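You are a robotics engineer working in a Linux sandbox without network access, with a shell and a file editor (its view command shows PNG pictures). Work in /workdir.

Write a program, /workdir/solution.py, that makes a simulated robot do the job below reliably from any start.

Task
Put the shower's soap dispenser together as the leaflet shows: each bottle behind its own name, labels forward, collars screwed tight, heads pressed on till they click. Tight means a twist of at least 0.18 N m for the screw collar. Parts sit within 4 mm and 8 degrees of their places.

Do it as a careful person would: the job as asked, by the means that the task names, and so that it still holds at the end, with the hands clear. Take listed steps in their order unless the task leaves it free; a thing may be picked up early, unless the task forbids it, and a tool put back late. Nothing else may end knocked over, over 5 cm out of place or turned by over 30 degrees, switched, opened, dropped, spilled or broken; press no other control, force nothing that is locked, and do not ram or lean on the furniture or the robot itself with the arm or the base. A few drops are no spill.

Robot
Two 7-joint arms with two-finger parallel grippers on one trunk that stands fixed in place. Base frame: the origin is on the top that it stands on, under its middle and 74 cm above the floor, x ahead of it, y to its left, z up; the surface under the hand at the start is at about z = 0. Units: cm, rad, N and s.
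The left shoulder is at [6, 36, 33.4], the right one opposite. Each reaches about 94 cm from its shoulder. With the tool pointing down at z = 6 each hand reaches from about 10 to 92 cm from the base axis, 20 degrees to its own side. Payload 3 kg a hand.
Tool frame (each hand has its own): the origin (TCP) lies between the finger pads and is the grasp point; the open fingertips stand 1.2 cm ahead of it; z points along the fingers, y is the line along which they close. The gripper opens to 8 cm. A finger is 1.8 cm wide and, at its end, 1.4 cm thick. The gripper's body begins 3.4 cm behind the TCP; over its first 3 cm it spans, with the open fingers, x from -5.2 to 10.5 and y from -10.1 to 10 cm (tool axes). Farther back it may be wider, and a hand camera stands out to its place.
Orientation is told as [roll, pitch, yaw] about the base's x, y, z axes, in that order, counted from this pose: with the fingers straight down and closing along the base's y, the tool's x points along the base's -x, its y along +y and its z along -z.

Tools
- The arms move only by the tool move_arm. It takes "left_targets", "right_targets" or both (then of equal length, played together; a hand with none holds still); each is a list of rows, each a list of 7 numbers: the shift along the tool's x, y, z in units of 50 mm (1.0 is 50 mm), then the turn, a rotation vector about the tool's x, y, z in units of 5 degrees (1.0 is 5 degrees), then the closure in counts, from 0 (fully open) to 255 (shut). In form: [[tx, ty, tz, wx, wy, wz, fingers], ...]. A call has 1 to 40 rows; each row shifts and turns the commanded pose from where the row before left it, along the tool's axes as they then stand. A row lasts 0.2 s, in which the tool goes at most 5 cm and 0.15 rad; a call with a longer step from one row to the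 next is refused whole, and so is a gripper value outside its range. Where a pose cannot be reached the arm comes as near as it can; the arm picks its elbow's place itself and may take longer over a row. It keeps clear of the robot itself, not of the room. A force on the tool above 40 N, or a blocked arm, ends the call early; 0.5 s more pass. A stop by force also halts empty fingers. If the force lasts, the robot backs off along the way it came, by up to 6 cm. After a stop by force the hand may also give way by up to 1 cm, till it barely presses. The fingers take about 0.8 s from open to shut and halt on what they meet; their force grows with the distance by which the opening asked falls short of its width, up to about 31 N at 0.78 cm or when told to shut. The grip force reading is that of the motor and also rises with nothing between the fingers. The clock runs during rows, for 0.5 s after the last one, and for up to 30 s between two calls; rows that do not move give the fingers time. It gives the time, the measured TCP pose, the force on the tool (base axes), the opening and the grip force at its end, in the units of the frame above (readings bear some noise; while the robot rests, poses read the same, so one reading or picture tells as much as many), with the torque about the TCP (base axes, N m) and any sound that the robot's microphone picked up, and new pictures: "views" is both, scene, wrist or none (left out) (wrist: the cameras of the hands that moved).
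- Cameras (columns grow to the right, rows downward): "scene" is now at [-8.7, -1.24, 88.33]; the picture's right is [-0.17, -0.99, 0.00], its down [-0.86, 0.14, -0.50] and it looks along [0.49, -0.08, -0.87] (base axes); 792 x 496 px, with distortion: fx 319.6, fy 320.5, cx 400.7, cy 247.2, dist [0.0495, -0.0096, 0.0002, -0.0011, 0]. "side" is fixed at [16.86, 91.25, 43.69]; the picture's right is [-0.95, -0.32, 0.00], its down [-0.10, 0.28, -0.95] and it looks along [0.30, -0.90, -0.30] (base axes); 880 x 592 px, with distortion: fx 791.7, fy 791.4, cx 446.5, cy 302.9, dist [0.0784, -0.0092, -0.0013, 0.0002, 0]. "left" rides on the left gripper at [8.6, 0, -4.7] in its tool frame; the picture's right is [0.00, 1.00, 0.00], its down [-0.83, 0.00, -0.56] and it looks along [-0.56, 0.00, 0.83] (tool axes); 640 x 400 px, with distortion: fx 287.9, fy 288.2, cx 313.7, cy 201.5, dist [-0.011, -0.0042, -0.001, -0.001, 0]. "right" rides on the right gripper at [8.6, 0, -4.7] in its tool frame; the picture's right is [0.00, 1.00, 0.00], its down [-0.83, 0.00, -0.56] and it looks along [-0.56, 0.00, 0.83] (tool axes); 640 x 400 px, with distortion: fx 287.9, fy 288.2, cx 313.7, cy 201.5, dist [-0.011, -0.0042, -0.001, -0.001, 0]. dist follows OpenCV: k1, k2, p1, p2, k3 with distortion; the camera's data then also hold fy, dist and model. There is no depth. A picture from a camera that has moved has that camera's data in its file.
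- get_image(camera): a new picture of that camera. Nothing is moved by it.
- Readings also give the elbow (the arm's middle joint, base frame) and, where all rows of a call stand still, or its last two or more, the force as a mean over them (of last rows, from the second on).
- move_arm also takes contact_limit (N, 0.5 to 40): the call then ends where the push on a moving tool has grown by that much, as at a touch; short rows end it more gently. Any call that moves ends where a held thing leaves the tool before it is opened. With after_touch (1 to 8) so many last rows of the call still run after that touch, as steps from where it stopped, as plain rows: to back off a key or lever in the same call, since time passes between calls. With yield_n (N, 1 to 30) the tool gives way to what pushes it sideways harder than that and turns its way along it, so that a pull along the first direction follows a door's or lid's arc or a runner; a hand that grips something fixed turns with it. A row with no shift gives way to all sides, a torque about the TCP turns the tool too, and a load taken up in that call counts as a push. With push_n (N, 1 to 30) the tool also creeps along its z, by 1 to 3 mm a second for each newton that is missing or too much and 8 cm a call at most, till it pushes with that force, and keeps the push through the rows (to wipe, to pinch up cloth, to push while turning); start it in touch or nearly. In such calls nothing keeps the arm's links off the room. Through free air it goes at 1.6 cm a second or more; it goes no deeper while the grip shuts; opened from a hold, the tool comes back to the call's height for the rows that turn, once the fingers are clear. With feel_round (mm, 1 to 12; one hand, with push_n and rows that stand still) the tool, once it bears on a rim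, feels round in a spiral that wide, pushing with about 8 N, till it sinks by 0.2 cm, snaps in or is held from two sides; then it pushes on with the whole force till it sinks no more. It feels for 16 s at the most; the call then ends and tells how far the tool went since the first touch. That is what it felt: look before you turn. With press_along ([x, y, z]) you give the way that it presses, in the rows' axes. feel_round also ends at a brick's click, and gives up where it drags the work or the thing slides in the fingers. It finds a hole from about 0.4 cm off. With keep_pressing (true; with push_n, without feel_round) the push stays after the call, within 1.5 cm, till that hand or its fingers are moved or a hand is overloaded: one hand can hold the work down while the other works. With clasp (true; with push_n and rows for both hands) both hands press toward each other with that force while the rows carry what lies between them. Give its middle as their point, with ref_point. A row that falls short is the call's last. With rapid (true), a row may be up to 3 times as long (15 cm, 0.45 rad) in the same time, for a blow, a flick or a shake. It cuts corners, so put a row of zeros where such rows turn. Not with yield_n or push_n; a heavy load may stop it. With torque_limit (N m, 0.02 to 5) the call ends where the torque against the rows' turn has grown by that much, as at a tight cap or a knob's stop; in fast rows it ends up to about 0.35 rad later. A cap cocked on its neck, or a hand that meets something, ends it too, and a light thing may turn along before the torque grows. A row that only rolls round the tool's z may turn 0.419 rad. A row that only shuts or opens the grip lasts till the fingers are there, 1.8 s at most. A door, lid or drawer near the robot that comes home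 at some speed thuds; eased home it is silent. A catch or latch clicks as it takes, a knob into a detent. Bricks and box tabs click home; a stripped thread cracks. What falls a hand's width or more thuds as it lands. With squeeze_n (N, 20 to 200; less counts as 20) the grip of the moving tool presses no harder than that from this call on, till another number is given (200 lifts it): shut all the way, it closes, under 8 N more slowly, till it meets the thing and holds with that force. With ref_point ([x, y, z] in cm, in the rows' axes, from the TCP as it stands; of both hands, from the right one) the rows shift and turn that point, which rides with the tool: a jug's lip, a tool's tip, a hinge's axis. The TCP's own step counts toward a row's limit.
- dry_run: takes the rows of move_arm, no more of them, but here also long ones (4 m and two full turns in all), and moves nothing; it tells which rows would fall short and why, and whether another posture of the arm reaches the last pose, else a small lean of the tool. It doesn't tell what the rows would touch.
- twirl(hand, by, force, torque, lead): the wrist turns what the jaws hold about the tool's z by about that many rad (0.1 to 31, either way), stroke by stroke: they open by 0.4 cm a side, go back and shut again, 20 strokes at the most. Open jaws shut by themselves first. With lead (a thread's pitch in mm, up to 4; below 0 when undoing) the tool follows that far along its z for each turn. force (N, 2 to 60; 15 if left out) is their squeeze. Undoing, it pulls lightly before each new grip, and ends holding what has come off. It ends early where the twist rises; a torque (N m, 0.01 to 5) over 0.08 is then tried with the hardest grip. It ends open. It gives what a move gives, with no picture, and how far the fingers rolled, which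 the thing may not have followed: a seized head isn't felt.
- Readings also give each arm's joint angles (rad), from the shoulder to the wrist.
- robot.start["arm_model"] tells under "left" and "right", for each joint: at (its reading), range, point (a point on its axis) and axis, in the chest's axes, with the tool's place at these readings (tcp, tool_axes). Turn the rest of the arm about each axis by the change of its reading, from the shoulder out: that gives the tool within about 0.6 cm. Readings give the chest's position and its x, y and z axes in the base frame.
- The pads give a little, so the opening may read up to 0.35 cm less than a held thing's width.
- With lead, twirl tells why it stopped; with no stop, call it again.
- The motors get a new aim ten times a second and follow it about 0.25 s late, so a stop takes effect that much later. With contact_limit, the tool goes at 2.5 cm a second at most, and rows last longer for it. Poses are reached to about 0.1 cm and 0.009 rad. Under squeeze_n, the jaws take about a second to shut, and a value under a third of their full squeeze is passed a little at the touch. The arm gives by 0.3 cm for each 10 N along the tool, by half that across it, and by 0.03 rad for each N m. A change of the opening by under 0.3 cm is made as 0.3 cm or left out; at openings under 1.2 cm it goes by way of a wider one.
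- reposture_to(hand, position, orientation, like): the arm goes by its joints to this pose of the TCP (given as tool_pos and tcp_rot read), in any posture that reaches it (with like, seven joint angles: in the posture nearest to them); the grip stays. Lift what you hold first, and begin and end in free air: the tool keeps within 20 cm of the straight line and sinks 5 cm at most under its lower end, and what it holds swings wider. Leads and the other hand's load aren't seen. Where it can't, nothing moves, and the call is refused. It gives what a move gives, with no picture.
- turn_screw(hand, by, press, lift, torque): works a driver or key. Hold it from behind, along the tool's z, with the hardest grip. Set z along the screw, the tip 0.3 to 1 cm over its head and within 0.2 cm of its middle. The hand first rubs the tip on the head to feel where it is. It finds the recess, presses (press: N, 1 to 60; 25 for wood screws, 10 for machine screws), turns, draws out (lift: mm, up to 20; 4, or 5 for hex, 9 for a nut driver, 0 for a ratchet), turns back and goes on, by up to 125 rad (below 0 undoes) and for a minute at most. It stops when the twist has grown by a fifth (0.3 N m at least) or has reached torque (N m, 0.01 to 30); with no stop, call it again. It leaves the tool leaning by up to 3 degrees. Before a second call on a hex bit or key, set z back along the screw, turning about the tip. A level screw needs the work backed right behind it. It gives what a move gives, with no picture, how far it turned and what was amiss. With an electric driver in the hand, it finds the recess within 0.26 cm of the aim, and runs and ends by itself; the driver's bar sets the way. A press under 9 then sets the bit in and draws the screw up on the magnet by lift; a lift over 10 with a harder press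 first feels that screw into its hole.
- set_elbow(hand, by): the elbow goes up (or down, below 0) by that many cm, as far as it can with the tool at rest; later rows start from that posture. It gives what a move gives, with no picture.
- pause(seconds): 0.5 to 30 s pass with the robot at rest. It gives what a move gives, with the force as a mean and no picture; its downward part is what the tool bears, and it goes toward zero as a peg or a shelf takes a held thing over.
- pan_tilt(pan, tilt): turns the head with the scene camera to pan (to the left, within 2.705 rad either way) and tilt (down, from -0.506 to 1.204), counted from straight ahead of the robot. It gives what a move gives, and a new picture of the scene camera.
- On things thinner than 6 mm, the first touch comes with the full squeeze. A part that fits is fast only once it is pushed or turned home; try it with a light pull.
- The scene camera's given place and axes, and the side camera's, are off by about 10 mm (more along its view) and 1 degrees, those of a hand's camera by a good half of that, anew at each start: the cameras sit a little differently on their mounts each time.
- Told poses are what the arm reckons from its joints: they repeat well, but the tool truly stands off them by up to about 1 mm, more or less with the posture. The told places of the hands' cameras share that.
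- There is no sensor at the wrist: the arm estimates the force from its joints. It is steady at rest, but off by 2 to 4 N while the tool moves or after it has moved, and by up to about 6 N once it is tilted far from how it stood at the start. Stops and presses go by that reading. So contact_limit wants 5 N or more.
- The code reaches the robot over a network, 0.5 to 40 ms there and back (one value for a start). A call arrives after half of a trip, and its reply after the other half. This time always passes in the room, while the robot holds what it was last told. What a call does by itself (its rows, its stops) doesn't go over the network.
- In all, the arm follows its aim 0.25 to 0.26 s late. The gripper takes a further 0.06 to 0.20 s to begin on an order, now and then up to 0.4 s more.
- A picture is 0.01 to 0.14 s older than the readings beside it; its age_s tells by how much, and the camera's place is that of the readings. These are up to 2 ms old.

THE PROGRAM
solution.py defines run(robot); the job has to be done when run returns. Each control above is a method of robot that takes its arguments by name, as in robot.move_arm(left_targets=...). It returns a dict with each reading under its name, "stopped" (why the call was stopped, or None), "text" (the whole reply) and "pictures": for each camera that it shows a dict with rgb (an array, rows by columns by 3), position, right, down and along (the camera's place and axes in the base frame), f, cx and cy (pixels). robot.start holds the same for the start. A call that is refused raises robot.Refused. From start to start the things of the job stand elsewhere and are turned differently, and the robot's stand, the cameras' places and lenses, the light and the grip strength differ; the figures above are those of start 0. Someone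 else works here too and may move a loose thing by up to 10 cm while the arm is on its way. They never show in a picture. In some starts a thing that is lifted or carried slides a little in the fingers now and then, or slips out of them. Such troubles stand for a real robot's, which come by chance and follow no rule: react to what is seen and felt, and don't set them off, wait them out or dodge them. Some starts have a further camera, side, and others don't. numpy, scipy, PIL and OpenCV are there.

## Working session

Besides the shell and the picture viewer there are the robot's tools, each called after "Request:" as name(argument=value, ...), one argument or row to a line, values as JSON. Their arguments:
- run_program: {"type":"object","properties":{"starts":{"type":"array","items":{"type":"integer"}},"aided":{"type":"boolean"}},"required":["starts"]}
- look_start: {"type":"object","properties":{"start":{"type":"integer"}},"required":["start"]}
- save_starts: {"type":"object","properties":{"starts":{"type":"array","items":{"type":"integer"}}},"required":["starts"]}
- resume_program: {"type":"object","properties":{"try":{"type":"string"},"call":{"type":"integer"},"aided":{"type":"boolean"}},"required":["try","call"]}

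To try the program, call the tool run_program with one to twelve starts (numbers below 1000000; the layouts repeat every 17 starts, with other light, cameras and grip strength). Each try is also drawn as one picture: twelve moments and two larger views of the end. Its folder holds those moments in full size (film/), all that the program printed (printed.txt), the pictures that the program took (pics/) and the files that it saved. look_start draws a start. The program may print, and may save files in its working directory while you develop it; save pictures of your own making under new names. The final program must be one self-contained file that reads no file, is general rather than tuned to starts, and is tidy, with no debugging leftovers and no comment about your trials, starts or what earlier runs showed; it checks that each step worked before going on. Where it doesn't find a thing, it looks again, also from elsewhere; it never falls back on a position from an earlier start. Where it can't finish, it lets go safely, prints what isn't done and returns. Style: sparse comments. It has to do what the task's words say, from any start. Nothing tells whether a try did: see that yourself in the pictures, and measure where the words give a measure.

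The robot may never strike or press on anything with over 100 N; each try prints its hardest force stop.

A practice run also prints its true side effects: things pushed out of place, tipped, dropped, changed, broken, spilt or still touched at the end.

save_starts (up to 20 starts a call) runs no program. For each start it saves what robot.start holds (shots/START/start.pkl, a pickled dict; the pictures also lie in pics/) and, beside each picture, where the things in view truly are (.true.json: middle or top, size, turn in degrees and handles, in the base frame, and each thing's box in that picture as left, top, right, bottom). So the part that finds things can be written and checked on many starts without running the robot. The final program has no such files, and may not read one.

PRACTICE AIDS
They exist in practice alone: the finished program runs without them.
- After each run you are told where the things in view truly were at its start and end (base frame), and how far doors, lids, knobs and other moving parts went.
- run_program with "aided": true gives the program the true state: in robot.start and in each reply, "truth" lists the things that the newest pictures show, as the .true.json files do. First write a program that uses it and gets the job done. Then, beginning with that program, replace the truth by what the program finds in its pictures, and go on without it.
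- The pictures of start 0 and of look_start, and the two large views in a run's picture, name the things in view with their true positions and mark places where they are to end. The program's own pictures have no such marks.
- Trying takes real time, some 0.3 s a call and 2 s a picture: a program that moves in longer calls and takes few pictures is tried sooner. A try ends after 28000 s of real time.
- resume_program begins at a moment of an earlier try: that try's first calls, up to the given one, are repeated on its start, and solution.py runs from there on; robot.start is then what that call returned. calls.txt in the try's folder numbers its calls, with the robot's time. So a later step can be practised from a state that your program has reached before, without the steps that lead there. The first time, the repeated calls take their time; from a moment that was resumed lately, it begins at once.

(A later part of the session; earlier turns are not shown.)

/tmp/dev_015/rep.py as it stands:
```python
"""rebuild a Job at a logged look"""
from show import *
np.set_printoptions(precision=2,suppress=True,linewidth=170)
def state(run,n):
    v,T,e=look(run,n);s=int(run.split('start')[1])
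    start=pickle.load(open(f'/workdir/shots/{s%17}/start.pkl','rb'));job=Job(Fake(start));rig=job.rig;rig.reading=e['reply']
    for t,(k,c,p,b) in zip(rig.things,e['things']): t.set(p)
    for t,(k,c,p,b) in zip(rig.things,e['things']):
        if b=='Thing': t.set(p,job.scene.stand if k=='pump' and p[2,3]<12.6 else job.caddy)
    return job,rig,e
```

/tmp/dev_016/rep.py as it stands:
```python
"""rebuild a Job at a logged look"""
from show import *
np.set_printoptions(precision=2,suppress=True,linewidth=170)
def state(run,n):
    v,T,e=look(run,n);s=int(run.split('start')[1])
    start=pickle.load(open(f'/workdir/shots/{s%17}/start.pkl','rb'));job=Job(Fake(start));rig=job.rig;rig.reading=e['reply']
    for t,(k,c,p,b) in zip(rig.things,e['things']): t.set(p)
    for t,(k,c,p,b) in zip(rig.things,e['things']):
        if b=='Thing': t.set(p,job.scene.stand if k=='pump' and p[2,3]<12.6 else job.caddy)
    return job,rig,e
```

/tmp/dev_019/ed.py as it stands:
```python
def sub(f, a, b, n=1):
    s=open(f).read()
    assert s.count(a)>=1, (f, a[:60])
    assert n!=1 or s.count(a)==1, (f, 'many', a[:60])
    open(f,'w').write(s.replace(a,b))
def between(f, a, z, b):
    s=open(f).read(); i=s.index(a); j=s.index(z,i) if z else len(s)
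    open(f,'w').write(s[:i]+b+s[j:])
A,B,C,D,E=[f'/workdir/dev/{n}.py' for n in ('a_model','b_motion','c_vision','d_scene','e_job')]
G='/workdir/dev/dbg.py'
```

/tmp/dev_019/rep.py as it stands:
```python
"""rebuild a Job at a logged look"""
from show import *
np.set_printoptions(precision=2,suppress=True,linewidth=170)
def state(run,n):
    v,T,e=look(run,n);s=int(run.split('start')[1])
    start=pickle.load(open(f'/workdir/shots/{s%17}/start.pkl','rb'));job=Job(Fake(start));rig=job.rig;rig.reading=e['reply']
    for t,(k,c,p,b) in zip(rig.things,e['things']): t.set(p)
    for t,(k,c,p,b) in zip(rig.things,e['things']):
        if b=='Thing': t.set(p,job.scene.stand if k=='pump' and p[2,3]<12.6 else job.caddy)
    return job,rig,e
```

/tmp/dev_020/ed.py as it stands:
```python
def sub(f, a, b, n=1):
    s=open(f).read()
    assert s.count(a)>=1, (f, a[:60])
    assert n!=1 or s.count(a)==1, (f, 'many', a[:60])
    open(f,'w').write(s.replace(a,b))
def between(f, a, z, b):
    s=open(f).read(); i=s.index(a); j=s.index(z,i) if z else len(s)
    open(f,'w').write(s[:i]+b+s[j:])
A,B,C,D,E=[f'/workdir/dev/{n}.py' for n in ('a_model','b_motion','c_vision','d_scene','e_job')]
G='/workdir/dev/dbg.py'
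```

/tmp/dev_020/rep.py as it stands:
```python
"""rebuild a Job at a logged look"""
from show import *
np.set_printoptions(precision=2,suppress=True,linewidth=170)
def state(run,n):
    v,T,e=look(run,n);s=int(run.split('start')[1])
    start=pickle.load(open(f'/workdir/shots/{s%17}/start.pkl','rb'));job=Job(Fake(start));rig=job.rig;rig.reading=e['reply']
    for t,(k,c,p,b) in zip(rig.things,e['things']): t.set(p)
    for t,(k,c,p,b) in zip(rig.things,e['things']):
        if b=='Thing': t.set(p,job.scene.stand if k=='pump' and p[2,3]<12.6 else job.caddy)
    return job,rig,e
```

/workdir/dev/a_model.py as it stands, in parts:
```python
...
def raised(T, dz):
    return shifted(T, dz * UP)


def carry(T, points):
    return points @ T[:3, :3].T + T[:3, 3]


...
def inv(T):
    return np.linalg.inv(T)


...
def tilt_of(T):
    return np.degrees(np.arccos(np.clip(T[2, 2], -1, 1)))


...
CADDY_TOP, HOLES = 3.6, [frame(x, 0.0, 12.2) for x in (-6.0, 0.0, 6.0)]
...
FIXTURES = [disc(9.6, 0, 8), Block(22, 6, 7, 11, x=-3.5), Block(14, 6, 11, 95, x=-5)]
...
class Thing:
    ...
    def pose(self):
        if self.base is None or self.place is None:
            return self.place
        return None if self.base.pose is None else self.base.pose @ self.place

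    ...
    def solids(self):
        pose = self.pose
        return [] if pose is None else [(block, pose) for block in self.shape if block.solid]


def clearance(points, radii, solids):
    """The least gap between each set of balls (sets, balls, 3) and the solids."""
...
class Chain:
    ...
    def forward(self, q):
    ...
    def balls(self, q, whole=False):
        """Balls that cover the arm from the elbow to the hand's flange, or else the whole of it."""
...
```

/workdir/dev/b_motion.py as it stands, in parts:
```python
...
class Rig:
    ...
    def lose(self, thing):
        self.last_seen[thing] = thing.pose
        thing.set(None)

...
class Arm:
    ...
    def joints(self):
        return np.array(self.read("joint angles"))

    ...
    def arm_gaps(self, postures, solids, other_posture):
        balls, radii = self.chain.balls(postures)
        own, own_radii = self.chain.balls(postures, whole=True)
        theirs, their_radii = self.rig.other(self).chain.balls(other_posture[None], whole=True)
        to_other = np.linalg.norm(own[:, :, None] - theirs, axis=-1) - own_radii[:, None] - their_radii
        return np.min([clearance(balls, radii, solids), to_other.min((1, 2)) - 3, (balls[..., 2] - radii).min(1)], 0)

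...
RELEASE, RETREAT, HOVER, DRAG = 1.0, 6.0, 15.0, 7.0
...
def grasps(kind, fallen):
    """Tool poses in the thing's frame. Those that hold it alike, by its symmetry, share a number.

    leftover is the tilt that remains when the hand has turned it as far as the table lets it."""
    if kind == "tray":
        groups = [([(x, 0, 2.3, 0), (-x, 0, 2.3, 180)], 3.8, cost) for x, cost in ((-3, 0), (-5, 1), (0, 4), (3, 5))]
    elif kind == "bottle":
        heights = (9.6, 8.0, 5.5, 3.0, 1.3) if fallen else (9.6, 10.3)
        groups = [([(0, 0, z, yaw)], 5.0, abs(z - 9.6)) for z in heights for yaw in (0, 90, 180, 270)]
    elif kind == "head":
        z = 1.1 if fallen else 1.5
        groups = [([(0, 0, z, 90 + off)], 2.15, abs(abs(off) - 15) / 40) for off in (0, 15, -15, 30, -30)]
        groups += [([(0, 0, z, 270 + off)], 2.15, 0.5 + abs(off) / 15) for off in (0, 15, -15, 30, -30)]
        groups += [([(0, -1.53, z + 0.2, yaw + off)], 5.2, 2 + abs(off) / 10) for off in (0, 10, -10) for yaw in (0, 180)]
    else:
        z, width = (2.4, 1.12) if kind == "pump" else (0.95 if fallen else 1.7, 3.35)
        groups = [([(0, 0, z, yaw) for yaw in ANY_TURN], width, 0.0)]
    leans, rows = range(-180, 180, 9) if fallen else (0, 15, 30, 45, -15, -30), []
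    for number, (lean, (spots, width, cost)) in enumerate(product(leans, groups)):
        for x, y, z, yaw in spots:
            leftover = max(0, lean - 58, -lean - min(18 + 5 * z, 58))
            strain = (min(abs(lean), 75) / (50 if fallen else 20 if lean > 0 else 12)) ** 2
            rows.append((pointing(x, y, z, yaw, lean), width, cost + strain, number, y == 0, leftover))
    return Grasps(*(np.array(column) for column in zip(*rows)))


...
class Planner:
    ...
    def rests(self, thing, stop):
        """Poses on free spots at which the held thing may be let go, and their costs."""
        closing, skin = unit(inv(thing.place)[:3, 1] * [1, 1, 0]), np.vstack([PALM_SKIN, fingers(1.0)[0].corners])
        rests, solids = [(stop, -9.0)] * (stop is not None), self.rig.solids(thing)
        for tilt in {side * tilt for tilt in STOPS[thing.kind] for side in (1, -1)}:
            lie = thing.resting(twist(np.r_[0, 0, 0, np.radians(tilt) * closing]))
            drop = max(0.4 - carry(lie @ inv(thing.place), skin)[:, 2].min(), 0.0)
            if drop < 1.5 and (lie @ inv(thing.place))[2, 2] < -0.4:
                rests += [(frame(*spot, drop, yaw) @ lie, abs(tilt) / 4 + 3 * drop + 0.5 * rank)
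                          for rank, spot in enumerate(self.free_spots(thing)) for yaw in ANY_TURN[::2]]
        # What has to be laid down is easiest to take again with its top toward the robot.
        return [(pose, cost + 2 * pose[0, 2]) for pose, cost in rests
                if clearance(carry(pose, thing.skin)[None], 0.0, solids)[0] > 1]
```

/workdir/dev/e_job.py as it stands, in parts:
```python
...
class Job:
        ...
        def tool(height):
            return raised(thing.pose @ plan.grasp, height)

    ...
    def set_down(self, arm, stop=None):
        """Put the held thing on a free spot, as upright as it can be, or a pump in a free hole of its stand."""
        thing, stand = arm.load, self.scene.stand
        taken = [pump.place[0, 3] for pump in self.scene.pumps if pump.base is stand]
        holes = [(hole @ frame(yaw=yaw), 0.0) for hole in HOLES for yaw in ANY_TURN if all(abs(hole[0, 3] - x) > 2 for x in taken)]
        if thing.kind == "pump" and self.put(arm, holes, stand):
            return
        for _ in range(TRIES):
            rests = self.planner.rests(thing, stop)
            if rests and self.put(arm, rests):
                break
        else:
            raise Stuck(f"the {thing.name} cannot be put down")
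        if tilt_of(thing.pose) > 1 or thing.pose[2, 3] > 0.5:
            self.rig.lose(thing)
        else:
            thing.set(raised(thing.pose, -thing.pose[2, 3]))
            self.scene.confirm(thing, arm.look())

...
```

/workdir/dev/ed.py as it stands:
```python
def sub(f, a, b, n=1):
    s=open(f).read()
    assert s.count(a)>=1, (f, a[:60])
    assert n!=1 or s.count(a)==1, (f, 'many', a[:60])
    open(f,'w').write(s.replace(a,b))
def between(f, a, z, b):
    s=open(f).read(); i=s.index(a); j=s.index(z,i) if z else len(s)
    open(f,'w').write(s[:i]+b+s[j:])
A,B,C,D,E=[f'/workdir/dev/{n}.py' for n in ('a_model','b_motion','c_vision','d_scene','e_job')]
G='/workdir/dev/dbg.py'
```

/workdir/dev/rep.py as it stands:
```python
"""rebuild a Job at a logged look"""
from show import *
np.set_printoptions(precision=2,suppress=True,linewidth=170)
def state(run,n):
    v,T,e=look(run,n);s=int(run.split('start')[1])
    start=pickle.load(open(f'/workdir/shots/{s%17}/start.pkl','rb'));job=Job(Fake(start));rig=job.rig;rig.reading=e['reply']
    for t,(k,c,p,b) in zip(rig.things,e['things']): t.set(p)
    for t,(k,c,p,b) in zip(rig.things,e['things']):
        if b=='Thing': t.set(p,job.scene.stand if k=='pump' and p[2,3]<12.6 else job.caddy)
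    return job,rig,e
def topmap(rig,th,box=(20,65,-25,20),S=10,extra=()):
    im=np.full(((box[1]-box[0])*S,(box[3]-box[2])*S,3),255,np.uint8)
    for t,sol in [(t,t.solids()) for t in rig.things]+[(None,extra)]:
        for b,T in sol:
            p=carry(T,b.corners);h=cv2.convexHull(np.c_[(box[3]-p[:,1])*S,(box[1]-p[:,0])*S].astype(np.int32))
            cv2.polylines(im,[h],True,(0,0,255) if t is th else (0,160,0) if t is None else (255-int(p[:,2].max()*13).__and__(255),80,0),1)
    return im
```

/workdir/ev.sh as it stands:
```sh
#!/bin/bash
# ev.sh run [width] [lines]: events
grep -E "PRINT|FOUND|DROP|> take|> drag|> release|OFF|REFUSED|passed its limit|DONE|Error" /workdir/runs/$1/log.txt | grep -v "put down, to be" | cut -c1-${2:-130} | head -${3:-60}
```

```bash
cd /workdir/dev && cat > e1.py <<'E'
from ed import *
sub(B,"leftover = max(0, lean - 58, -lean - min(18 + 5 * z, 58))","height = z + HOLES[0][2, 3] * (kind == \"pump\")\n            leftover = max(0, lean - min(53 + 4 * height, 90), -lean - min(18 + 5 * height, 58))")
sub(B,"""            drop = max(0.4 - carry(lie @ inv(thing.place), skin)[:, 2].min(), 0.0)
            if drop < 1.5 and (lie @ inv(thing.place))[2, 2] < -0.4:""","""            tool = lie @ inv(thing.place)
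            drop = max(0.4 - carry(tool, skin)[:, 2].min(), 0.0)
            if drop < 1.5 and tool[2, 2] < (0.1 if tool[2, 3] > 5 else -0.4):""")
sub(E,"""        if tilt_of(thing.pose) > 1 or thing.pose[2, 3] > 0.5:
            self.rig.lose(thing)""","""        if tilt_of(thing.pose) > 1 or thing.pose[2, 3] > 0.5:
            arm.setbacks.append(raised(arm.pose, -RETREAT))
            self.rig.lose(thing)""")
E
python e1.py; cd ..; ./ev.sh 024_start17 150 100 | tail -n +46; echo == 21;  ./ev.sh 024_start21 150 100 | awk '!/FOUND/ || ++n<14'
```

```text
[ 822.1 c452] > take head left cost 2.9 at [ 24.8 -25.2   0. ] lean 0 tilt 0 rel 0 w 2.15 direct True
[ 850.7 c469]   OFF left [ 0.04 19.89] [ 24.8 -25.3   6.6] [ 1.478  0.653 -0.187  1.908 -0.232  0.522  1.422]
[ 850.7 c469] DROP head [ 25.2 -25.3   5.1] f 0.0
[ 854.4 c472] PRINT the head has slipped out of the left hand
[ 855.3 c473]   OFF left [3.73 0.  ] [ 24.9 -25.3  10.5] [ 1.478  0.649 -0.185  1.908 -0.232  0.524  1.421]
[ 855.3 c473] PRINT no clear way for the left arm
[ 856.3 c474]   OFF left [3.75 0.  ] [ 24.8 -25.3  10.5] [ 1.478  0.651 -0.185  1.908 -0.232  0.524  1.421]
[ 856.3 c474] PRINT no clear way for the left arm
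[ 857.4 c475]   OFF left [3.75 0.  ] [ 24.8 -25.3  10.5] [ 1.478  0.651 -0.185  1.908 -0.232  0.524  1.421]
[ 857.4 c475] PRINT no clear way for the left arm
[ 858.5 c476]   OFF left [3.75 0.  ] [ 24.8 -25.3  10.5] [ 1.478  0.651 -0.185  1.908 -0.232  0.524  1.421]
[ 858.5 c476] PRINT no clear way for the left arm
[ 859.5 c477]   OFF left [3.75 0.  ] [ 24.8 -25.3  10.5] [ 1.478  0.651 -0.185  1.908 -0.232  0.524  1.421]
[ 859.5 c477] PRINT no clear way for the left arm
[ 860.6 c478]   OFF left [3.75 0.  ] [ 24.8 -25.3  10.5] [ 1.478  0.651 -0.185  1.908 -0.232  0.524  1.421]
[ 860.6 c478] PRINT no clear way for the left arm
[ 861.7 c479]   OFF left [3.75 0.  ] [ 24.8 -25.3  10.5] [ 1.478  0.651 -0.185  1.908 -0.232  0.524  1.421]
[ 861.7 c479] PRINT no clear way for the left arm
[ 862.7 c480]   OFF left [3.75 0.  ] [ 24.8 -25.3  10.5] [ 1.478  0.651 -0.185  1.908 -0.232  0.524  1.421]
[ 862.7 c480] PRINT no clear way for the left arm
[ 863.7 c481]   OFF left [3.75 0.  ] [ 24.8 -25.3  10.5] [ 1.478  0.651 -0.185  1.908 -0.232  0.524  1.421]
[ 863.7 c481] PRINT no clear way for the left arm
[ 864.8 c482]   OFF left [3.75 0.  ] [ 24.8 -25.3  10.5] [ 1.478  0.651 -0.185  1.908 -0.232  0.524  1.421]
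[ 864.8 c482] PRINT no clear way for the left arm
[ 865.8 c483]   OFF left [3.75 0.  ] [ 24.8 -25.3  10.5] [ 1.478  0.651 -0.185  1.908 -0.232  0.524  1.421]
[ 865.8 c483] PRINT no clear way for the left arm
[ 866.8 c484]   OFF left [3.75 0.  ] [ 24.8 -25.3  10.5] [ 1.478  0.651 -0.185  1.908 -0.232  0.524  1.421]
[ 866.8 c484] PRINT no clear way for the left arm
[ 868.0 c485]   OFF left [3.75 0.  ] [ 24.8 -25.3  10.5] [ 1.478  0.651 -0.185  1.908 -0.232  0.524  1.421]
[ 868.0 c485] PRINT no clear way for the left arm
[ 869.0 c486]   OFF left [3.75 0.  ] [ 24.8 -25.3  10.5] [ 1.478  0.651 -0.185  1.908 -0.232  0.524  1.421]
[ 869.0 c486] PRINT no clear way for the left arm
[ 870.0 c487]   OFF left [3.75 0.  ] [ 24.8 -25.3  10.5] [ 1.478  0.651 -0.185  1.908 -0.232  0.524  1.421]
[ 870.0 c487] PRINT no clear way for the left arm
[ 871.1 c488]   OFF left [3.75 0.  ] [ 24.8 -25.3  10.5] [ 1.478  0.651 -0.185  1.908 -0.232  0.524  1.421]
[ 871.1 c488] PRINT no clear way for the left arm
[ 872.1 c489]   OFF left [3.75 0.  ] [ 24.8 -25.3  10.5] [ 1.478  0.651 -0.185  1.908 -0.232  0.524  1.421]
[ 872.1 c489] PRINT no clear way for the left arm
[ 873.1 c490]   OFF left [3.75 0.  ] [ 24.8 -25.3  10.5] [ 1.478  0.651 -0.185  1.908 -0.232  0.524  1.421]
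[ 873.1 c490] PRINT no clear way for the left arm
[ 874.3 c491]   OFF left [3.75 0.  ] [ 24.8 -25.3  10.5] [ 1.478  0.651 -0.185  1.908 -0.232  0.524  1.421]
[ 874.3 c491] PRINT no clear way for the left arm
[ 875.3 c492]   OFF left [3.75 0.  ] [ 24.8 -25.3  10.5] [ 1.478  0.651 -0.185  1.908 -0.232  0.524  1.421]
[ 875.3 c492] PRINT no clear way for the left arm
[ 876.3 c493]   OFF left [3.75 0.  ] [ 24.8 -25.3  10.5] [ 1.478  0.651 -0.185  1.908 -0.232  0.524  1.421]
[ 876.3 c493] PRINT no clear way for the left arm
[ 877.4 c494]   OFF left [3.75 0.  ] [ 24.8 -25.3  10.5] [ 1.478  0.651 -0.185  1.908 -0.232  0.524  1.421]
[ 877.4 c494] PRINT no clear way for the left arm
[ 878.4 c495]   OFF left [3.75 0.  ] [ 24.8 -25.3  10.5] [ 1.478  0.651 -0.185  1.908 -0.232  0.524  1.421]
[ 878.4 c495] PRINT no clear way for the left arm
[ 879.4 c496]   OFF left [3.75 0.  ] [ 24.8 -25.3  10.5] [ 1.478  0.651 -0.185  1.908 -0.232  0.524  1.421]
[ 879.4 c496] PRINT no clear way for the left arm
[ 880.6 c497]   OFF left [3.75 0.  ] [ 24.8 -25.3  10.5] [ 1.478  0.651 -0.185  1.908 -0.232  0.524  1.421]
[ 880.6 c497] PRINT no clear way for the left arm
[ 881.6 c498]   OFF left [3.75 0.  ] [ 24.8 -25.3  10.5] [ 1.478  0.651 -0.185  1.908 -0.232  0.524  1.421]
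== 21
[ 124.7 c49] > take tray left cost 3.5 at [ 25.7 -17.1   0. ] lean 0 tilt 0 rel 0 w 3.8 direct True
[ 166.7 c77] > release tcp z 5.13 over seat -0.09 tilt 0 floor 2.8
[ 169.6 c80] > take green bottle left cost 2.8 at [44.6 14.4  0. ] lean 0 tilt 0 rel 0 w 5.0 direct True
[ 187.8 c95] DROP green bottle [44.7 14.6 11. ] f 0.0
[ 191.4 c98] PRINT the green bottle has slipped out of the left hand
[ 194.8 c101]   FOUND green bottle centre [52.  19.5  2.5] tilt 90
[ 211.0 c107]   FOUND green bottle centre [51.9 19.5  2.5] tilt 90
[ 211.0 c107] > take green bottle right cost 23.1 at [47.5 16.9  2.5] lean 0 tilt 90 rel 90 w 5.0 direct False
[ 263.5 c132] > release tcp z 2.57 over seat -0.13 tilt 90 floor 0.0
[ 280.6 c143]   FOUND green bottle centre [38.  30.1  2.5] tilt 90
[ 280.6 c143] > take green bottle right cost 15.5 at [43.2 30.1  2.5] lean 18 tilt 90 rel -72 w 5.0 direct False
[ 321.4 c169] > release tcp z 2.56 over seat -0.01 tilt 90 floor 0.0
[ 339.5 c181]   FOUND green bottle centre [38.1 29.9  2.5] tilt 90
[ 339.5 c181] > take green bottle right cost 15.5 at [43.3 29.9  2.5] lean 18 tilt 90 rel -72 w 5.0 direct False
[ 379.9 c207] > release tcp z 2.48 over seat -0.01 tilt 90 floor 0.0
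[ 397.8 c219]   FOUND green bottle centre [38.  30.   2.5] tilt 90
[ 397.8 c219] > take green bottle right cost 15.5 at [43.2 30.   2.5] lean 18 tilt 90 rel -72 w 5.0 direct False
[ 438.5 c245] > release tcp z 2.56 over seat 0.04 tilt 90 floor 0.0
[ 456.4 c257]   FOUND green bottle centre [38.1 29.9  2.5] tilt 90
[ 456.4 c257] > take green bottle right cost 15.5 at [43.3 29.9  2.5] lean 18 tilt 90 rel -72 w 5.0 direct False
[ 496.6 c283] > release tcp z 2.51 over seat 0.00 tilt 90 floor 0.0
[ 514.6 c295]   FOUND green bottle centre [38.1 29.9  2.5] tilt 90
[ 514.6 c295] > take green bottle right cost 15.5 at [43.3 29.8  2.5] lean 18 tilt 90 rel -72 w 5.0 direct False
[ 554.5 c321] > release tcp z 2.58 over seat 0.02 tilt 90 floor 0.0
[ 572.1 c333]   FOUND green bottle centre [38.1 30.   2.5] tilt 90
[ 572.1 c333] > take green bottle right cost 15.5 at [43.3 30.   2.5] lean 18 tilt 90 rel -72 w 5.0 direct False
[ 612.6 c359] > release tcp z 2.52 over seat -0.01 tilt 90 floor 0.0
[ 630.2 c371]   FOUND green bottle centre [38.1 29.9  2.5] tilt 90
[ 630.2 c371] > take green bottle right cost 15.5 at [43.3 30.   2.5] lean 18 tilt 90 rel -72 w 5.0 direct False
[ 670.1 c397] > release tcp z 2.53 over seat -0.04 tilt 90 floor 0.0
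[ 688.7 c409]   FOUND green bottle centre [38.1 30.   2.5] tilt 90
[ 688.7 c409] > take green bottle right cost 15.5 at [43.3 30.   2.5] lean 18 tilt 90 rel -72 w 5.0 direct False
[ 729.0 c435] > release tcp z 2.51 over seat -0.02 tilt 90 floor 0.0
[ 746.4 c447]   FOUND green bottle centre [38.  29.9  2.5] tilt 90
[ 746.4 c447] > take green bottle right cost 15.5 at [43.2 29.9  2.5] lean 18 tilt 90 rel -72 w 5.0 direct False
[ 786.8 c473] > release tcp z 2.45 over seat -0.02 tilt 90 floor 0.0
[ 804.6 c485]   FOUND green bottle centre [38.1 30.   2.5] tilt 90
[ 804.6 c485] > take green bottle right cost 15.5 at [43.3 30.   2.5] lean 18 tilt 90 rel -72 w 5.0 direct False
[ 845.1 c511] > release tcp z 2.47 over seat -0.03 tilt 90 floor 0.0
[ 847.7 c513] PRINT STAGE FAILED bottle it fails again and again
[ 847.7 c513] > take orange bottle right cost 2.5 at [36.5 14.4  0. ] lean 0 tilt 0 rel 0 w 5.0 direct True
[ 880.3 c538] > release tcp z 10.70 over seat 0.04 tilt 0 floor 1.0
[ 883.2 c541] STAGE DONE bottle 1
[ 883.2 c541] > take pump right cost 2.9 at [ 49.8 -42.   12.2] lean 0 tilt 0 rel 0 w 1.12 direct True
[ 904.4 c555] DROP pump [ 47.7 -36.3  30.8] f 0.2
[ 907.2 c558] PRINT the pump has slipped out of the right hand
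[ 911.3 c561]   FOUND pump centre [ 22.7 -33.8   0.4] tilt 84
[ 931.8 c567] > drag pump [ 29.8 -34.2   1.2]
[ 931.8 c567] PRINT no hand could take the pump from where it was
[ 968.5 c580] > drag pump [ 29.8 -34.2   1.2]
[ 968.5 c580] PRINT no hand could take the pump from where it was
[1005.6 c594] > drag pump [ 29.8 -34.2   1.2]
[1005.6 c594] PRINT no hand could take the pump from where it was
[1043.5 c608] > drag pump [ 29.8 -34.2   1.2]
[1043.5 c608] PRINT no hand could take the pump from where it was
[1080.0 c622] > drag pump [ 29.8 -34.2   1.2]
[1080.0 c622] PRINT no hand could take the pump from where it was
[1116.4 c636] > drag pump [ 29.8 -34.2   1.2]
[1116.4 c636] PRINT no hand could take the pump from where it was
[1154.8 c650] > drag pump [ 29.8 -34.2   1.2]
[1154.8 c650] PRINT no hand could take the pump from where it was
[1192.5 c664] > drag pump [ 29.8 -34.2   1.2]
[1192.5 c664] PRINT no hand could take the pump from where it was
[1231.9 c678] > drag pump [ 29.8 -34.2   1.2]
[1231.9 c678] PRINT no hand could take the pump from where it was
[1272.0 c692] > drag pump [ 29.8 -34.2   1.2]
[1272.0 c692] PRINT no hand could take the pump from where it was
[1308.9 c706] > drag pump [ 29.8 -34.2   1.2]
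[1308.9 c706] PRINT no hand could take the pump from where it was
[1308.9 c706] PRINT STAGE FAILED pump it fails again and again
[1308.9 c706] > take pump right cost 2.8 at [ 50.1 -35.9  12.2] lean 0 tilt 0 rel 0 w 1.12 direct True
[1353.1 c729] > release tcp z 15.53 over seat -0.03 tilt 0 floor 2.4
[1356.0 c732] STAGE DONE pump 1
[1356.0 c732] > take collar left cost 4.9 at [ 40.7 -37.2   0. ] lean 15 tilt 0 rel -15 w 3.35 direct True
[1387.9 c750] DROP collar [ 38.6 -33.2  11.7] f 0.0
[1391.8 c753] PRINT the collar has slipped out of the left hand
[1594.8 c838] PRINT STAGE FAILED collar the collar is nowhere to be seen
[1594.8 c838] > take collar right cost 6.9 at [ 38.5 -44.3   0. ] lean 0 tilt 0 rel 0 w 3.35 direct True
[1636.6 c864] > release tcp z 14.48 over seat 0.00 tilt 0 floor 12.7
[1641.0 c867] STAGE DONE collar 1
[1641.0 c867] > take head right cost 5.7 at [ 27.5 -38.3   0. ] lean 30 tilt 0 rel 30 w 2.15 direct True
[1659.4 c882] DROP head [ 28.6 -38.3   5.4] f 0.0
[1663.3 c885] PRINT the head has slipped out of the right hand
```

```bash
cd /workdir; grep -n -A14 "> take head" runs/024_start17/log.txt | cut -c1-420 | head -24; grep -c . runs/024_start17/calls.txt; sed -n '466,474p' runs/024_start17/calls.txt | cut -c1-250
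```

```text
221:[ 822.1 c452] > take head left cost 2.9 at [ 24.8 -25.2   0. ] lean 0 tilt 0 rel 0 w 2.15 direct True
222-[ 838.5 c459]     v115 follow head s0.88 n62 moved 0.08/3.1 err 0.05 -0.02 0.00 yaw 0.6 tilt 0/0.0
223-[ 843.2 c463]     v116 follow head s0.89 n97 moved 0.06/0.8 err 0.11 -0.01 0.00 yaw 1.5 tilt 0/0.0
224-[ 850.7 c469]   TEXT move_arm left hand out of reach, approached as far as the arm can: row 3 (row 3: the arm would meet the other arm; short by 0.0 cm and 0.105 rad) / left joints allow a turn about the tool's z of: [0.524, -0.175] [[1.478, 0.653, -0.187, 1.908, -0.232, 0.522, 1.422]]
225-[ 850.7 c469]   OFF left [ 0.04 19.89] [ 24.8 -25.3   6.6] [ 1.478  0.653 -0.187  1.908 -0.232  0.522  1.422]
226-[ 850.7 c469] DROP head [ 25.2 -25.3   5.1] f 0.0
227-[ 853.3 c471] > lose head [ 25.2 -25.3   5.1]
228-[ 854.4 c472] PRINT the head has slipped out of the left hand
229-[ 855.3 c473]   TEXT move_arm left hand out of reach, approached as far as the arm can: row 1 (row 1: the arm would meet the other arm; short by 1.8 cm and 0.0 rad) / left joints allow a turn about the tool's z of: [0.0, -0.175] [[1.478, 0.649, -0.185, 1.908, -0.232, 0.524, 1.421]]
230-[ 855.3 c473]   OFF left [3.73 0.  ] [ 24.9 -25.3  10.5] [ 1.478  0.649 -0.185  1.908 -0.232  0.524  1.421]
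231-[ 855.3 c473] PRINT no clear way for the left arm
232-[ 856.3 c474]   TEXT move_arm left hand out of reach, approached as far as the arm can: row 1 (row 1: the arm would meet the other arm; short by 1.9 cm and 0.0 rad) / left joints allow a turn about the tool's z of: [0.0, -0.175] [[1.478, 0.651, -0.185, 1.908, -0.232, 0.524, 1.421]]
233-[ 856.3 c474]   OFF left [3.75 0.  ] [ 24.8 -25.3  10.5] [ 1.478  0.651 -0.185  1.908 -0.232  0.524  1.421]
234-[ 856.3 c474] PRINT no clear way for the left arm
235-[ 857.4 c475]   TEXT move_arm left hand out of reach, approached as far as the arm can: row 1 (row 1: the arm would meet the other arm; short by 1.9 cm and 0.0 rad) / left joints allow a turn about the tool's z of: [0.0, -0.175] [[1.478, 0.651, -0.185, 1.908, -0.232, 0.524, 1.421]]
--
770:[1043.5 c652] > take head right cost 3.9 at [ 36.1 -36.8   0. ] lean 15 tilt 0 rel 15 w 2.15 direct True
771-[1043.5 c652] PRINT no clear way for the left arm
772:[1043.5 c652] > take head left cost 4.9 at [ 36.1 -36.8   0. ] lean 15 tilt 0 rel -15 w 2.15 direct True
773-[1043.5 c652] PRINT no clear way for the left arm
774:[1043.5 c652] > take head left cost 6.0 at [ 36.1 -36.8   0. ] lean 0 tilt 0 rel 0 w 2.15 direct True
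775-[1043.5 c652] PRINT no clear way for the left arm
776:[1043.5 c652] > take head left cost 6.5 at [ 36.1 -36.8   0. ] lean 0 tilt 0 rel 0 w 2.15 direct True
777-[1043.5 c652] PRINT no clear way for the left arm
652
466 846.9 s move_arm
467 848.8 s move_arm
468 849.5 s move_arm
469 850.7 s move_arm
470 852.1 s move_arm
471 853.3 s move_arm
472 854.4 s move_arm
473 855.3 s move_arm
474 856.3 s move_arm
```

```bash
cd /workdir; grep -h "would meet" runs/0{16,17,18,19,20,21,22,23,24}_*/log.txt | grep -v "1.478" | cut -c1-260 | head; cd dev; cat > t55.py <<'E'
from rep import *
job,rig,e=state('024_start17',116)
a,o=rig.arms
q=np.array([[1.478,0.653,-0.187,1.908,-0.232,0.522,1.422]])
print(o.joints,o.home_posture,o.pose[:3,3])
for qq in (q,a.joints[None]):
    own,r=a.chain.balls(qq,True);th,tr=o.chain.balls(o.joints[None],True)
    d=np.linalg.norm(own[0][:,None]-th[0],axis=-1)-r[:,None]-tr;i,j=np.unravel_index(d.argmin(),d.shape);print(d.min(),i,j,own[0][i],th[0][j],a.arm_gaps(qq,rig.solids(),o.joints))
    print([ (k,round(clearance(own,r,[(b,np.eye(4))])[0],1)) for k,b in enumerate(FIXTURES)])
    print(a.chain.forward(qq)[2][0])
E
python t55.py
```

```text
[ 294.0 c163]   TEXT dry_run left hand would fall short: row 25, 26 (row 25: the arm would meet the robot's body; short by 0.1 cm and 0.122 rad; another posture of the arm reaches the last pose) [None]
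[-1.27 -0.08 -0.04  1.85 -0.    1.36  0.  ] [-1.31 -0.08 -0.    1.86 -0.    1.36  0.  ] [ 20.   -88.01  44.97]
0.4650516051179574 3 16 [ 18.85 -24.7   31.33] [ 12.7  -33.91  33.4 ] [-2.53]
[(0, np.float64(18.2)), (1, np.float64(14.9)), (2, np.float64(0.9)), (3, np.float64(7.4)), (4, np.float64(-8.3)), (5, np.float64(16.9)), (6, np.float64(7.4)), (7, np.float64(4.1)), (8, np.float64(4.9)), (9, np.float64(7.4)), (10, np.float64(6.6))]
[[ -0.97   0.11   0.24  24.92]
 [  0.11   0.99  -0.02 -25.25]
 [ -0.24   0.    -0.97   6.57]
 [  0.     0.     0.     1.  ]]
4.569855255799158 3 16 [ 24.77 -25.07  29.9 ] [ 12.7  -33.91  33.4 ] [1.57]
[(0, np.float64(20.7)), (1, np.float64(17.4)), (2, np.float64(3.3)), (3, np.float64(7.4)), (4, np.float64(-8.3)), (5, np.float64(16.9)), (6, np.float64(7.4)), (7, np.float64(4.9)), (8, np.float64(5.8)), (9, np.float64(8.0)), (10, np.float64(7.6))]
[[ -0.99   0.13  -0.    24.72]
 [  0.13   0.99  -0.   -25.18]
 [  0.    -0.    -1.     4.4 ]
 [  0.     0.     0.     1.  ]]grep: runs/017_*/log.txt: No such file or directory
grep: runs/018_*/log.txt: No such file or directory
grep: runs/022_*/log.txt: No such file or directory
```

```bash
cd /workdir; grep -A40 "DROP collar" runs/024_start21/log.txt | grep -E "search|examine|lose" | cut -c1-330 | head -5;  grep -A400 "DROP head" runs/024_start21/log.txt | grep -E "search|examine|lose|PRINT" | cut -c1-300 | sed -n '1,4p;$p'; echo == 24; ./ev.sh 024_start24 150 100 | awk '!/FOUND/ || ++n<10'; echo == 16; ./ev.sh 024_start16 150 100 | tail -n +46 | head -30
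```

```text
[1390.5 c752] > lose collar [ 38.5 -33.2  11.7]
[1395.8 c756] > search 1 views ['collar'][('screw collar', [32.8, -32.0, 1.0], -3.0, 0), ('screw collar', [34.3, -29.2, 1.9], -162.0, 111), ('screw collar', [38.5, -44.1, 1.0], 94.0, 0)]
[1399.9 c758] > search 2 views ['collar'][('screw collar', [32.8, -32.0, 1.0], -3.0, 0), ('screw collar', [34.3, -29.2, 1.9], -162.0, 111), ('screw collar', [38.5, -44.1, 1.0], 94.0, 0)]
[1399.9 c758] > examine collar [ 34.9 -28.    1.7] tilt 90
[1417.0 c768] > search 3 views ['collar'][('screw collar', [32.8, -32.0, 1.0], -3.0, 0), ('screw collar', [34.3, -29.2, 1.9], -162.0, 111), ('screw collar', [38.5, -44.1, 1.0], 94.0, 0)]
[1661.8 c884] > lose head [ 28.6 -38.3   5.4]
[1663.3 c885] PRINT the head has slipped out of the right hand
[1669.3 c890] > search 1 views ['head'][('pump head', [21.5, -31.4, 1.1], -116.0, 0), ('pump head', [37.6, -39.5, 0.8], -6.0, 92), ('pump head', [26.7, -47.0, 1.1], -93.0, 0)]
[1669.3 c890] > examine head [ 36.1 -38.6   1.1] tilt 90
[1715.2 c907] PRINT no clear way for the right arm
== 24
[ 161.2 c61] > take tray right cost 4.2 at [18.7 11.6  0. ] lean 0 tilt 0 rel 0 w 3.8 direct True
[ 197.3 c86] > release tcp z 5.09 over seat 0.06 tilt 0 floor 2.8
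[ 200.8 c89] > take green bottle left cost 2.6 at [49.6 43.   0. ] lean 0 tilt 0 rel 0 w 5.0 direct True
[ 223.2 c104] DROP green bottle [48.1 36.  15.2] f 0.21
[ 227.3 c107] PRINT the green bottle has slipped out of the left hand
[ 230.7 c110]   FOUND green bottle centre [52.6 45.1  2.5] tilt 90
[ 244.0 c116]   FOUND green bottle centre [52.7 45.   2.5] tilt 90
[ 244.0 c116] > take green bottle left cost 11.4 at [57.6 43.4  2.5] lean 54 tilt 90 rel -36 w 5.0 direct False
[ 288.2 c140] > release tcp z 9.56 over seat -0.10 tilt 0 floor 0.0
[ 309.2 c151] > take green bottle right cost 4.0 at [ 37.  -38.8   0. ] lean 15 tilt 0 rel 15 w 5.0 direct True
[ 344.8 c174] > release tcp z 10.60 over seat -0.02 tilt 0 floor 1.0
[ 347.6 c177] STAGE DONE bottle 0
[ 347.6 c177] > take pump right cost 2.9 at [ 48.2 -21.9  12.2] lean 0 tilt 0 rel 0 w 1.12 direct True
[ 367.7 c191] DROP pump [ 46.4 -14.2  30.8] f 0.32
[ 371.0 c194] PRINT the pump has slipped out of the right hand
[ 374.6 c197]   FOUND pump centre [46.1 10.9  3.2] tilt 105
[ 415.6 c211]   FOUND pump centre [  8.5 -23.8   3.4] tilt 104
[ 432.9 c218]   FOUND pump centre [  9.6 -23.9   0.6] tilt 85
[ 432.9 c218] > drag pump [  2.9 -25.7   1.2]
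[ 432.9 c218] PRINT no hand could take the pump from where it was
[ 463.4 c230]   FOUND pump centre [  9.5 -23.9   0.6] tilt 85
[ 463.4 c230] > drag pump [  2.9 -25.6   1.2]
[ 463.4 c230] PRINT no hand could take the pump from where it was
[ 493.9 c242]   FOUND pump centre [  9.5 -24.    0.6] tilt 85
[ 493.9 c242] > drag pump [  2.8 -25.7   1.2]
[ 493.9 c242] PRINT no hand could take the pump from where it was
[ 524.4 c254]   FOUND pump centre [  8.9 -24.1   0.6] tilt 85
[ 524.4 c254] > drag pump [  2.2 -25.9   1.2]
[ 524.4 c254] PRINT no hand could take the pump from where it was
[ 554.9 c266]   FOUND pump centre [  8.9 -24.1   0.6] tilt 85
[ 554.9 c266] > drag pump [  2.2 -25.9   1.2]
[ 554.9 c266] PRINT no hand could take the pump from where it was
[ 606.2 c286] > drag pump [  2.1 -25.9   1.2]
[ 606.2 c286] PRINT no hand could take the pump from where it was
[ 639.3 c299] > drag pump [  2.  -25.9   1.2]
[ 639.3 c299] PRINT no hand could take the pump from where it was
[ 669.8 c311] > drag pump [  2.  -25.9   1.2]
[ 669.8 c311] PRINT no hand could take the pump from where it was
[ 701.4 c323] > drag pump [  2.7 -25.7   1.2]
[ 701.4 c323] PRINT no hand could take the pump from where it was
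[ 732.0 c335] > drag pump [  2.7 -25.7   1.2]
[ 732.0 c335] PRINT no hand could take the pump from where it was
[ 763.7 c347] > drag pump [  2.1 -25.9   1.2]
[ 763.7 c347] PRINT no hand could take the pump from where it was
[ 763.7 c347] PRINT STAGE FAILED pump it fails again and again
[ 763.7 c347] > take pump right cost 2.9 at [ 46.4 -16.   12.2] lean 0 tilt 0 rel 0 w 1.12 direct True
[ 812.9 c370] > release tcp z 15.60 over seat -0.00 tilt 0 floor 2.4
[ 816.8 c373] STAGE DONE pump 1
[ 816.8 c373] > take collar left cost 2.8 at [35. -8.  0.] lean 0 tilt 0 rel 0 w 3.35 direct True
[ 849.4 c391] DROP collar [35.2 -8.   8.3] f 0.0
[ 852.5 c394] PRINT the collar has slipped out of the left hand
[ 877.2 c410] > drag collar [39.1 -5.8  1.9]
[ 900.6 c417] PRINT no hand could take the collar from where it was
[ 918.8 c429] > take collar left cost 36.5 at [32.5 -5.7  1.9] lean 18 tilt 180 rel 162 w 3.35 direct False
[ 959.0 c453] > release tcp z 2.13 over seat -0.04 tilt 110 floor -0.0
[ 979.0 c467] > take collar left cost 17.8 at [38.4 42.6  1.7] lean 18 tilt 90 rel 72 w 3.35 direct False
[1000.6 c483] PRINT no clear way for the left arm
[1020.9 c494] > release tcp z 2.16 over seat -0.46 tilt 15 floor 1.2
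[1038.4 c505] > take collar left cost 2.9 at [37.8 43.   0. ] lean 15 tilt 0 rel 15 w 3.35 direct True
[1073.2 c528] > release tcp z 14.43 over seat 0.02 tilt 0 floor 12.7
[1076.7 c531] STAGE DONE collar 0
[1076.7 c531] > take head left cost 5.4 at [14.8 -8.6  0. ] lean 15 tilt 0 rel 15 w 2.15 direct True
[1094.0 c546] DROP head [14.9 -8.6  7. ] f 0.0
[1097.1 c549] PRINT the head has slipped out of the left hand
[1120.5 c562] > take head left cost 15.9 at [ 15.3 -11.9   1.1] lean 18 tilt 90 rel 72 w 5.2 direct False
[1156.0 c580] PRINT the head has slipped out of the left hand
[1282.2 c627] PRINT STAGE FAILED head the head is nowhere to be seen
[1282.2 c627] > take head left cost 3.5 at [17.4 -3.2  0. ] lean 15 tilt 0 rel 15 w 2.15 direct True
[1320.5 c654] > release tcp z 18.11 over seat -0.07 tilt 0 floor 16.4
[1323.7 c657] STAGE DONE head 1
[1323.7 c657] COLUMN DONE
== 16
[ 965.0 c470]   FOUND collar centre [ 34.9 -13.1   1. ] tilt 180
[ 965.0 c470] > drag collar [ 34.9 -13.1   1.9]
[ 990.5 c478] PRINT no hand could take the collar from where it was
[1010.1 c493]   FOUND collar centre [ 40.7 -16.6   1. ] tilt 180
[1010.1 c493] > take collar left cost 35.5 at [ 40.7 -16.6   1.9] lean 18 tilt 180 rel 162 w 3.35 direct False
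[1055.0 c518] > release tcp z 2.37 over seat 0.22 tilt 110 floor 0.0
[1074.2 c530]   FOUND collar centre [38.1 39.3  1.8] tilt 91
[1074.2 c530] > take collar left cost 17.5 at [39.  39.1  1.8] lean 19 tilt 91 rel 72 w 3.35 direct False
[1118.3 c555] > release tcp z 1.56 over seat -0.32 tilt 15 floor 0.6
[1137.5 c568]   FOUND collar centre [37.3 39.   0. ] tilt 0
[1137.5 c568] > take collar left cost 3.1 at [37.3 39.   0. ] lean 15 tilt 0 rel 15 w 3.35 direct True
[1172.3 c592] > release tcp z 14.46 over seat 0.00 tilt 0 floor 12.7
[1175.1 c595] STAGE DONE collar 0
[1175.1 c595] > take head left cost 2.5 at [ 30.6 -27.5   0. ] lean 0 tilt 0 rel 0 w 2.15 direct True
[1195.9 c610] DROP head [ 29.6 -25.4  13.3] f 0.0
[1198.8 c613] PRINT the head has slipped out of the left hand
[1203.4 c617]   FOUND head centre [ 31.4 -23.4   0. ] tilt 0
[1218.3 c623]   FOUND head centre [ 31.4 -23.4   1.2] tilt 178
[1218.3 c623] > take head right cost 34.8 at [ 31.4 -23.4   2.2] lean 26 tilt 178 rel 153 w 2.15 direct False
[1267.6 c650] > release tcp z 2.05 over seat -0.26 tilt 90 floor 1.3
[1285.9 c662]   FOUND head centre [59.4 -0.6  1.1] tilt 90
[1285.9 c662] > drag head [60.4 -0.9  1.1]
[1302.8 c667]    move_arm right stopped:  row 8 (right hand): the force on the tool passed its limit at 57 N (the readings are from heard: None [61.02
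[1303.7 c668] PRINT no hand could take the head from where it was
[1317.4 c678]   FOUND head centre [61.7 -0.5  1.1] tilt 90
[1317.4 c678] > drag head [62.7 -0.7  1.1]
[1348.8 c687]   OFF left [2.25 0.26] [55.7 -4.1  3.4] [ 0.667  0.773  0.005  1.817 -0.009  0.548  1.728]
[1349.8 c688]   OFF left [0.72 0.06] [56.1 -3.8  7.2] [ 0.677  0.649  0.003  1.862 -0.005  0.625  1.733]
[1349.8 c688] PRINT no hand could take the head from where it was
[1363.5 c698]   FOUND head centre [61.   0.6  1.1] tilt 90
```

```bash
cd /workdir; grep -A400 "DROP head" runs/024_start21/log.txt | grep -v "search" | cut -c1-260 | sed -n '1,30p'; grep -B8 -A3 "passed its limit" runs/024_start16/log.txt | cut -c1-330
```

```text
[1659.4 c882] DROP head [ 28.6 -38.3   5.4] f 0.0
[1661.8 c884] > lose head [ 28.6 -38.3   5.4]
[1663.3 c885] PRINT the head has slipped out of the right hand
[1669.3 c890]   FOUND head centre [ 36.2 -39.6   1.1] tilt 90
[1669.3 c890] > examine head [ 36.1 -38.6   1.1] tilt 90
[1690.9 c900]   FOUND head centre [ 36.2 -39.7   1.1] tilt 90
[1690.9 c900] > drag head [ 36.  -38.6   1.1]
[1704.8 c904]    move_arm right stopped:  row 10 (right hand): TOUCH heard: None [36.56, -39.57, 3.38] [3.3, -0.8, 2.9] 0.0
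[1710.9 c905]   OFF right [1.34 0.  ] [ 29.6 -39.6   3.4] [-0.152  0.182 -0.017  2.993 -0.143  0.23  -0.017]
[1714.4 c906] > lose head [ 31.2 -38.5   1.1]
[1714.4 c906] PRINT no hand could take the head from where it was
[1714.4 c906] > examine head [ 31.2 -38.5   1.1] tilt 90
[1715.2 c907] PRINT no clear way for the right arm
[1715.2 c907] PRINT no clear way for the right arm
[1715.2 c907] PRINT no clear way for the right arm
[1715.2 c907] PRINT no clear way for the right arm
[1715.2 c907] PRINT no clear way for the right arm
[1715.2 c907] PRINT no clear way for the right arm
[1715.2 c907] PRINT no clear way for the right arm
[1715.2 c907] PRINT no clear way for the right arm
[1715.2 c907] PRINT no clear way for the right arm
[1715.2 c907] PRINT no clear way for the right arm
[1715.2 c907] PRINT no clear way for the right arm
[1715.2 c907] PRINT no clear way for the right arm
[1715.2 c907] PRINT no clear way for the right arm
[1715.2 c907] PRINT no clear way for the right arm
[1715.2 c907] PRINT no clear way for the right arm
[1715.2 c907] PRINT no clear way for the right arm
[1715.2 c907] PRINT no clear way for the right arm
[1715.2 c907] PRINT no clear way for the right arm
[1267.6 c650] > release tcp z 2.05 over seat -0.26 tilt 90 floor 1.3
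[1269.7 c652] > lose head [58.9 -3.7  2.4]
[1269.7 c652] PRINT the head has been put down, to be taken anew
[1269.7 c652] > examine head [58.9 -3.7  2.4] tilt 90
[1285.9 c662] > search 3 views ['head'][('pump head', [27.5, -18.1, 1.1], -105.0, 0), ('pump head', [59.7, 0.8, 0.8], -93.0, 92), ('pump head', [13.2, -24.7, 1.1], -65.0, 0)]
[1285.9 c662]   FOUND head centre [59.4 -0.6  1.1] tilt 90
[1285.9 c662] > drag head [60.4 -0.9  1.1]
[1300.7 c666]    move_arm right stopped:  row 11 (right hand): TOUCH heard: None [59.48, -0.57, 3.4] [-0.2, -0.5, 2.8] 0.0
[1302.8 c667]    move_arm right stopped:  row 8 (right hand): the force on the tool passed its limit at 57 N (the readings are from heard: None [61.02, -0.49, 3.38] [-0.5, -0.6, 1.2] 0.0
[1303.7 c668] > lose head [61.5 -0.8  1.1]
[1303.7 c668] PRINT no hand could take the head from where it was
[1303.7 c668] > examine head [61.5 -0.8  1.1] tilt 90
```

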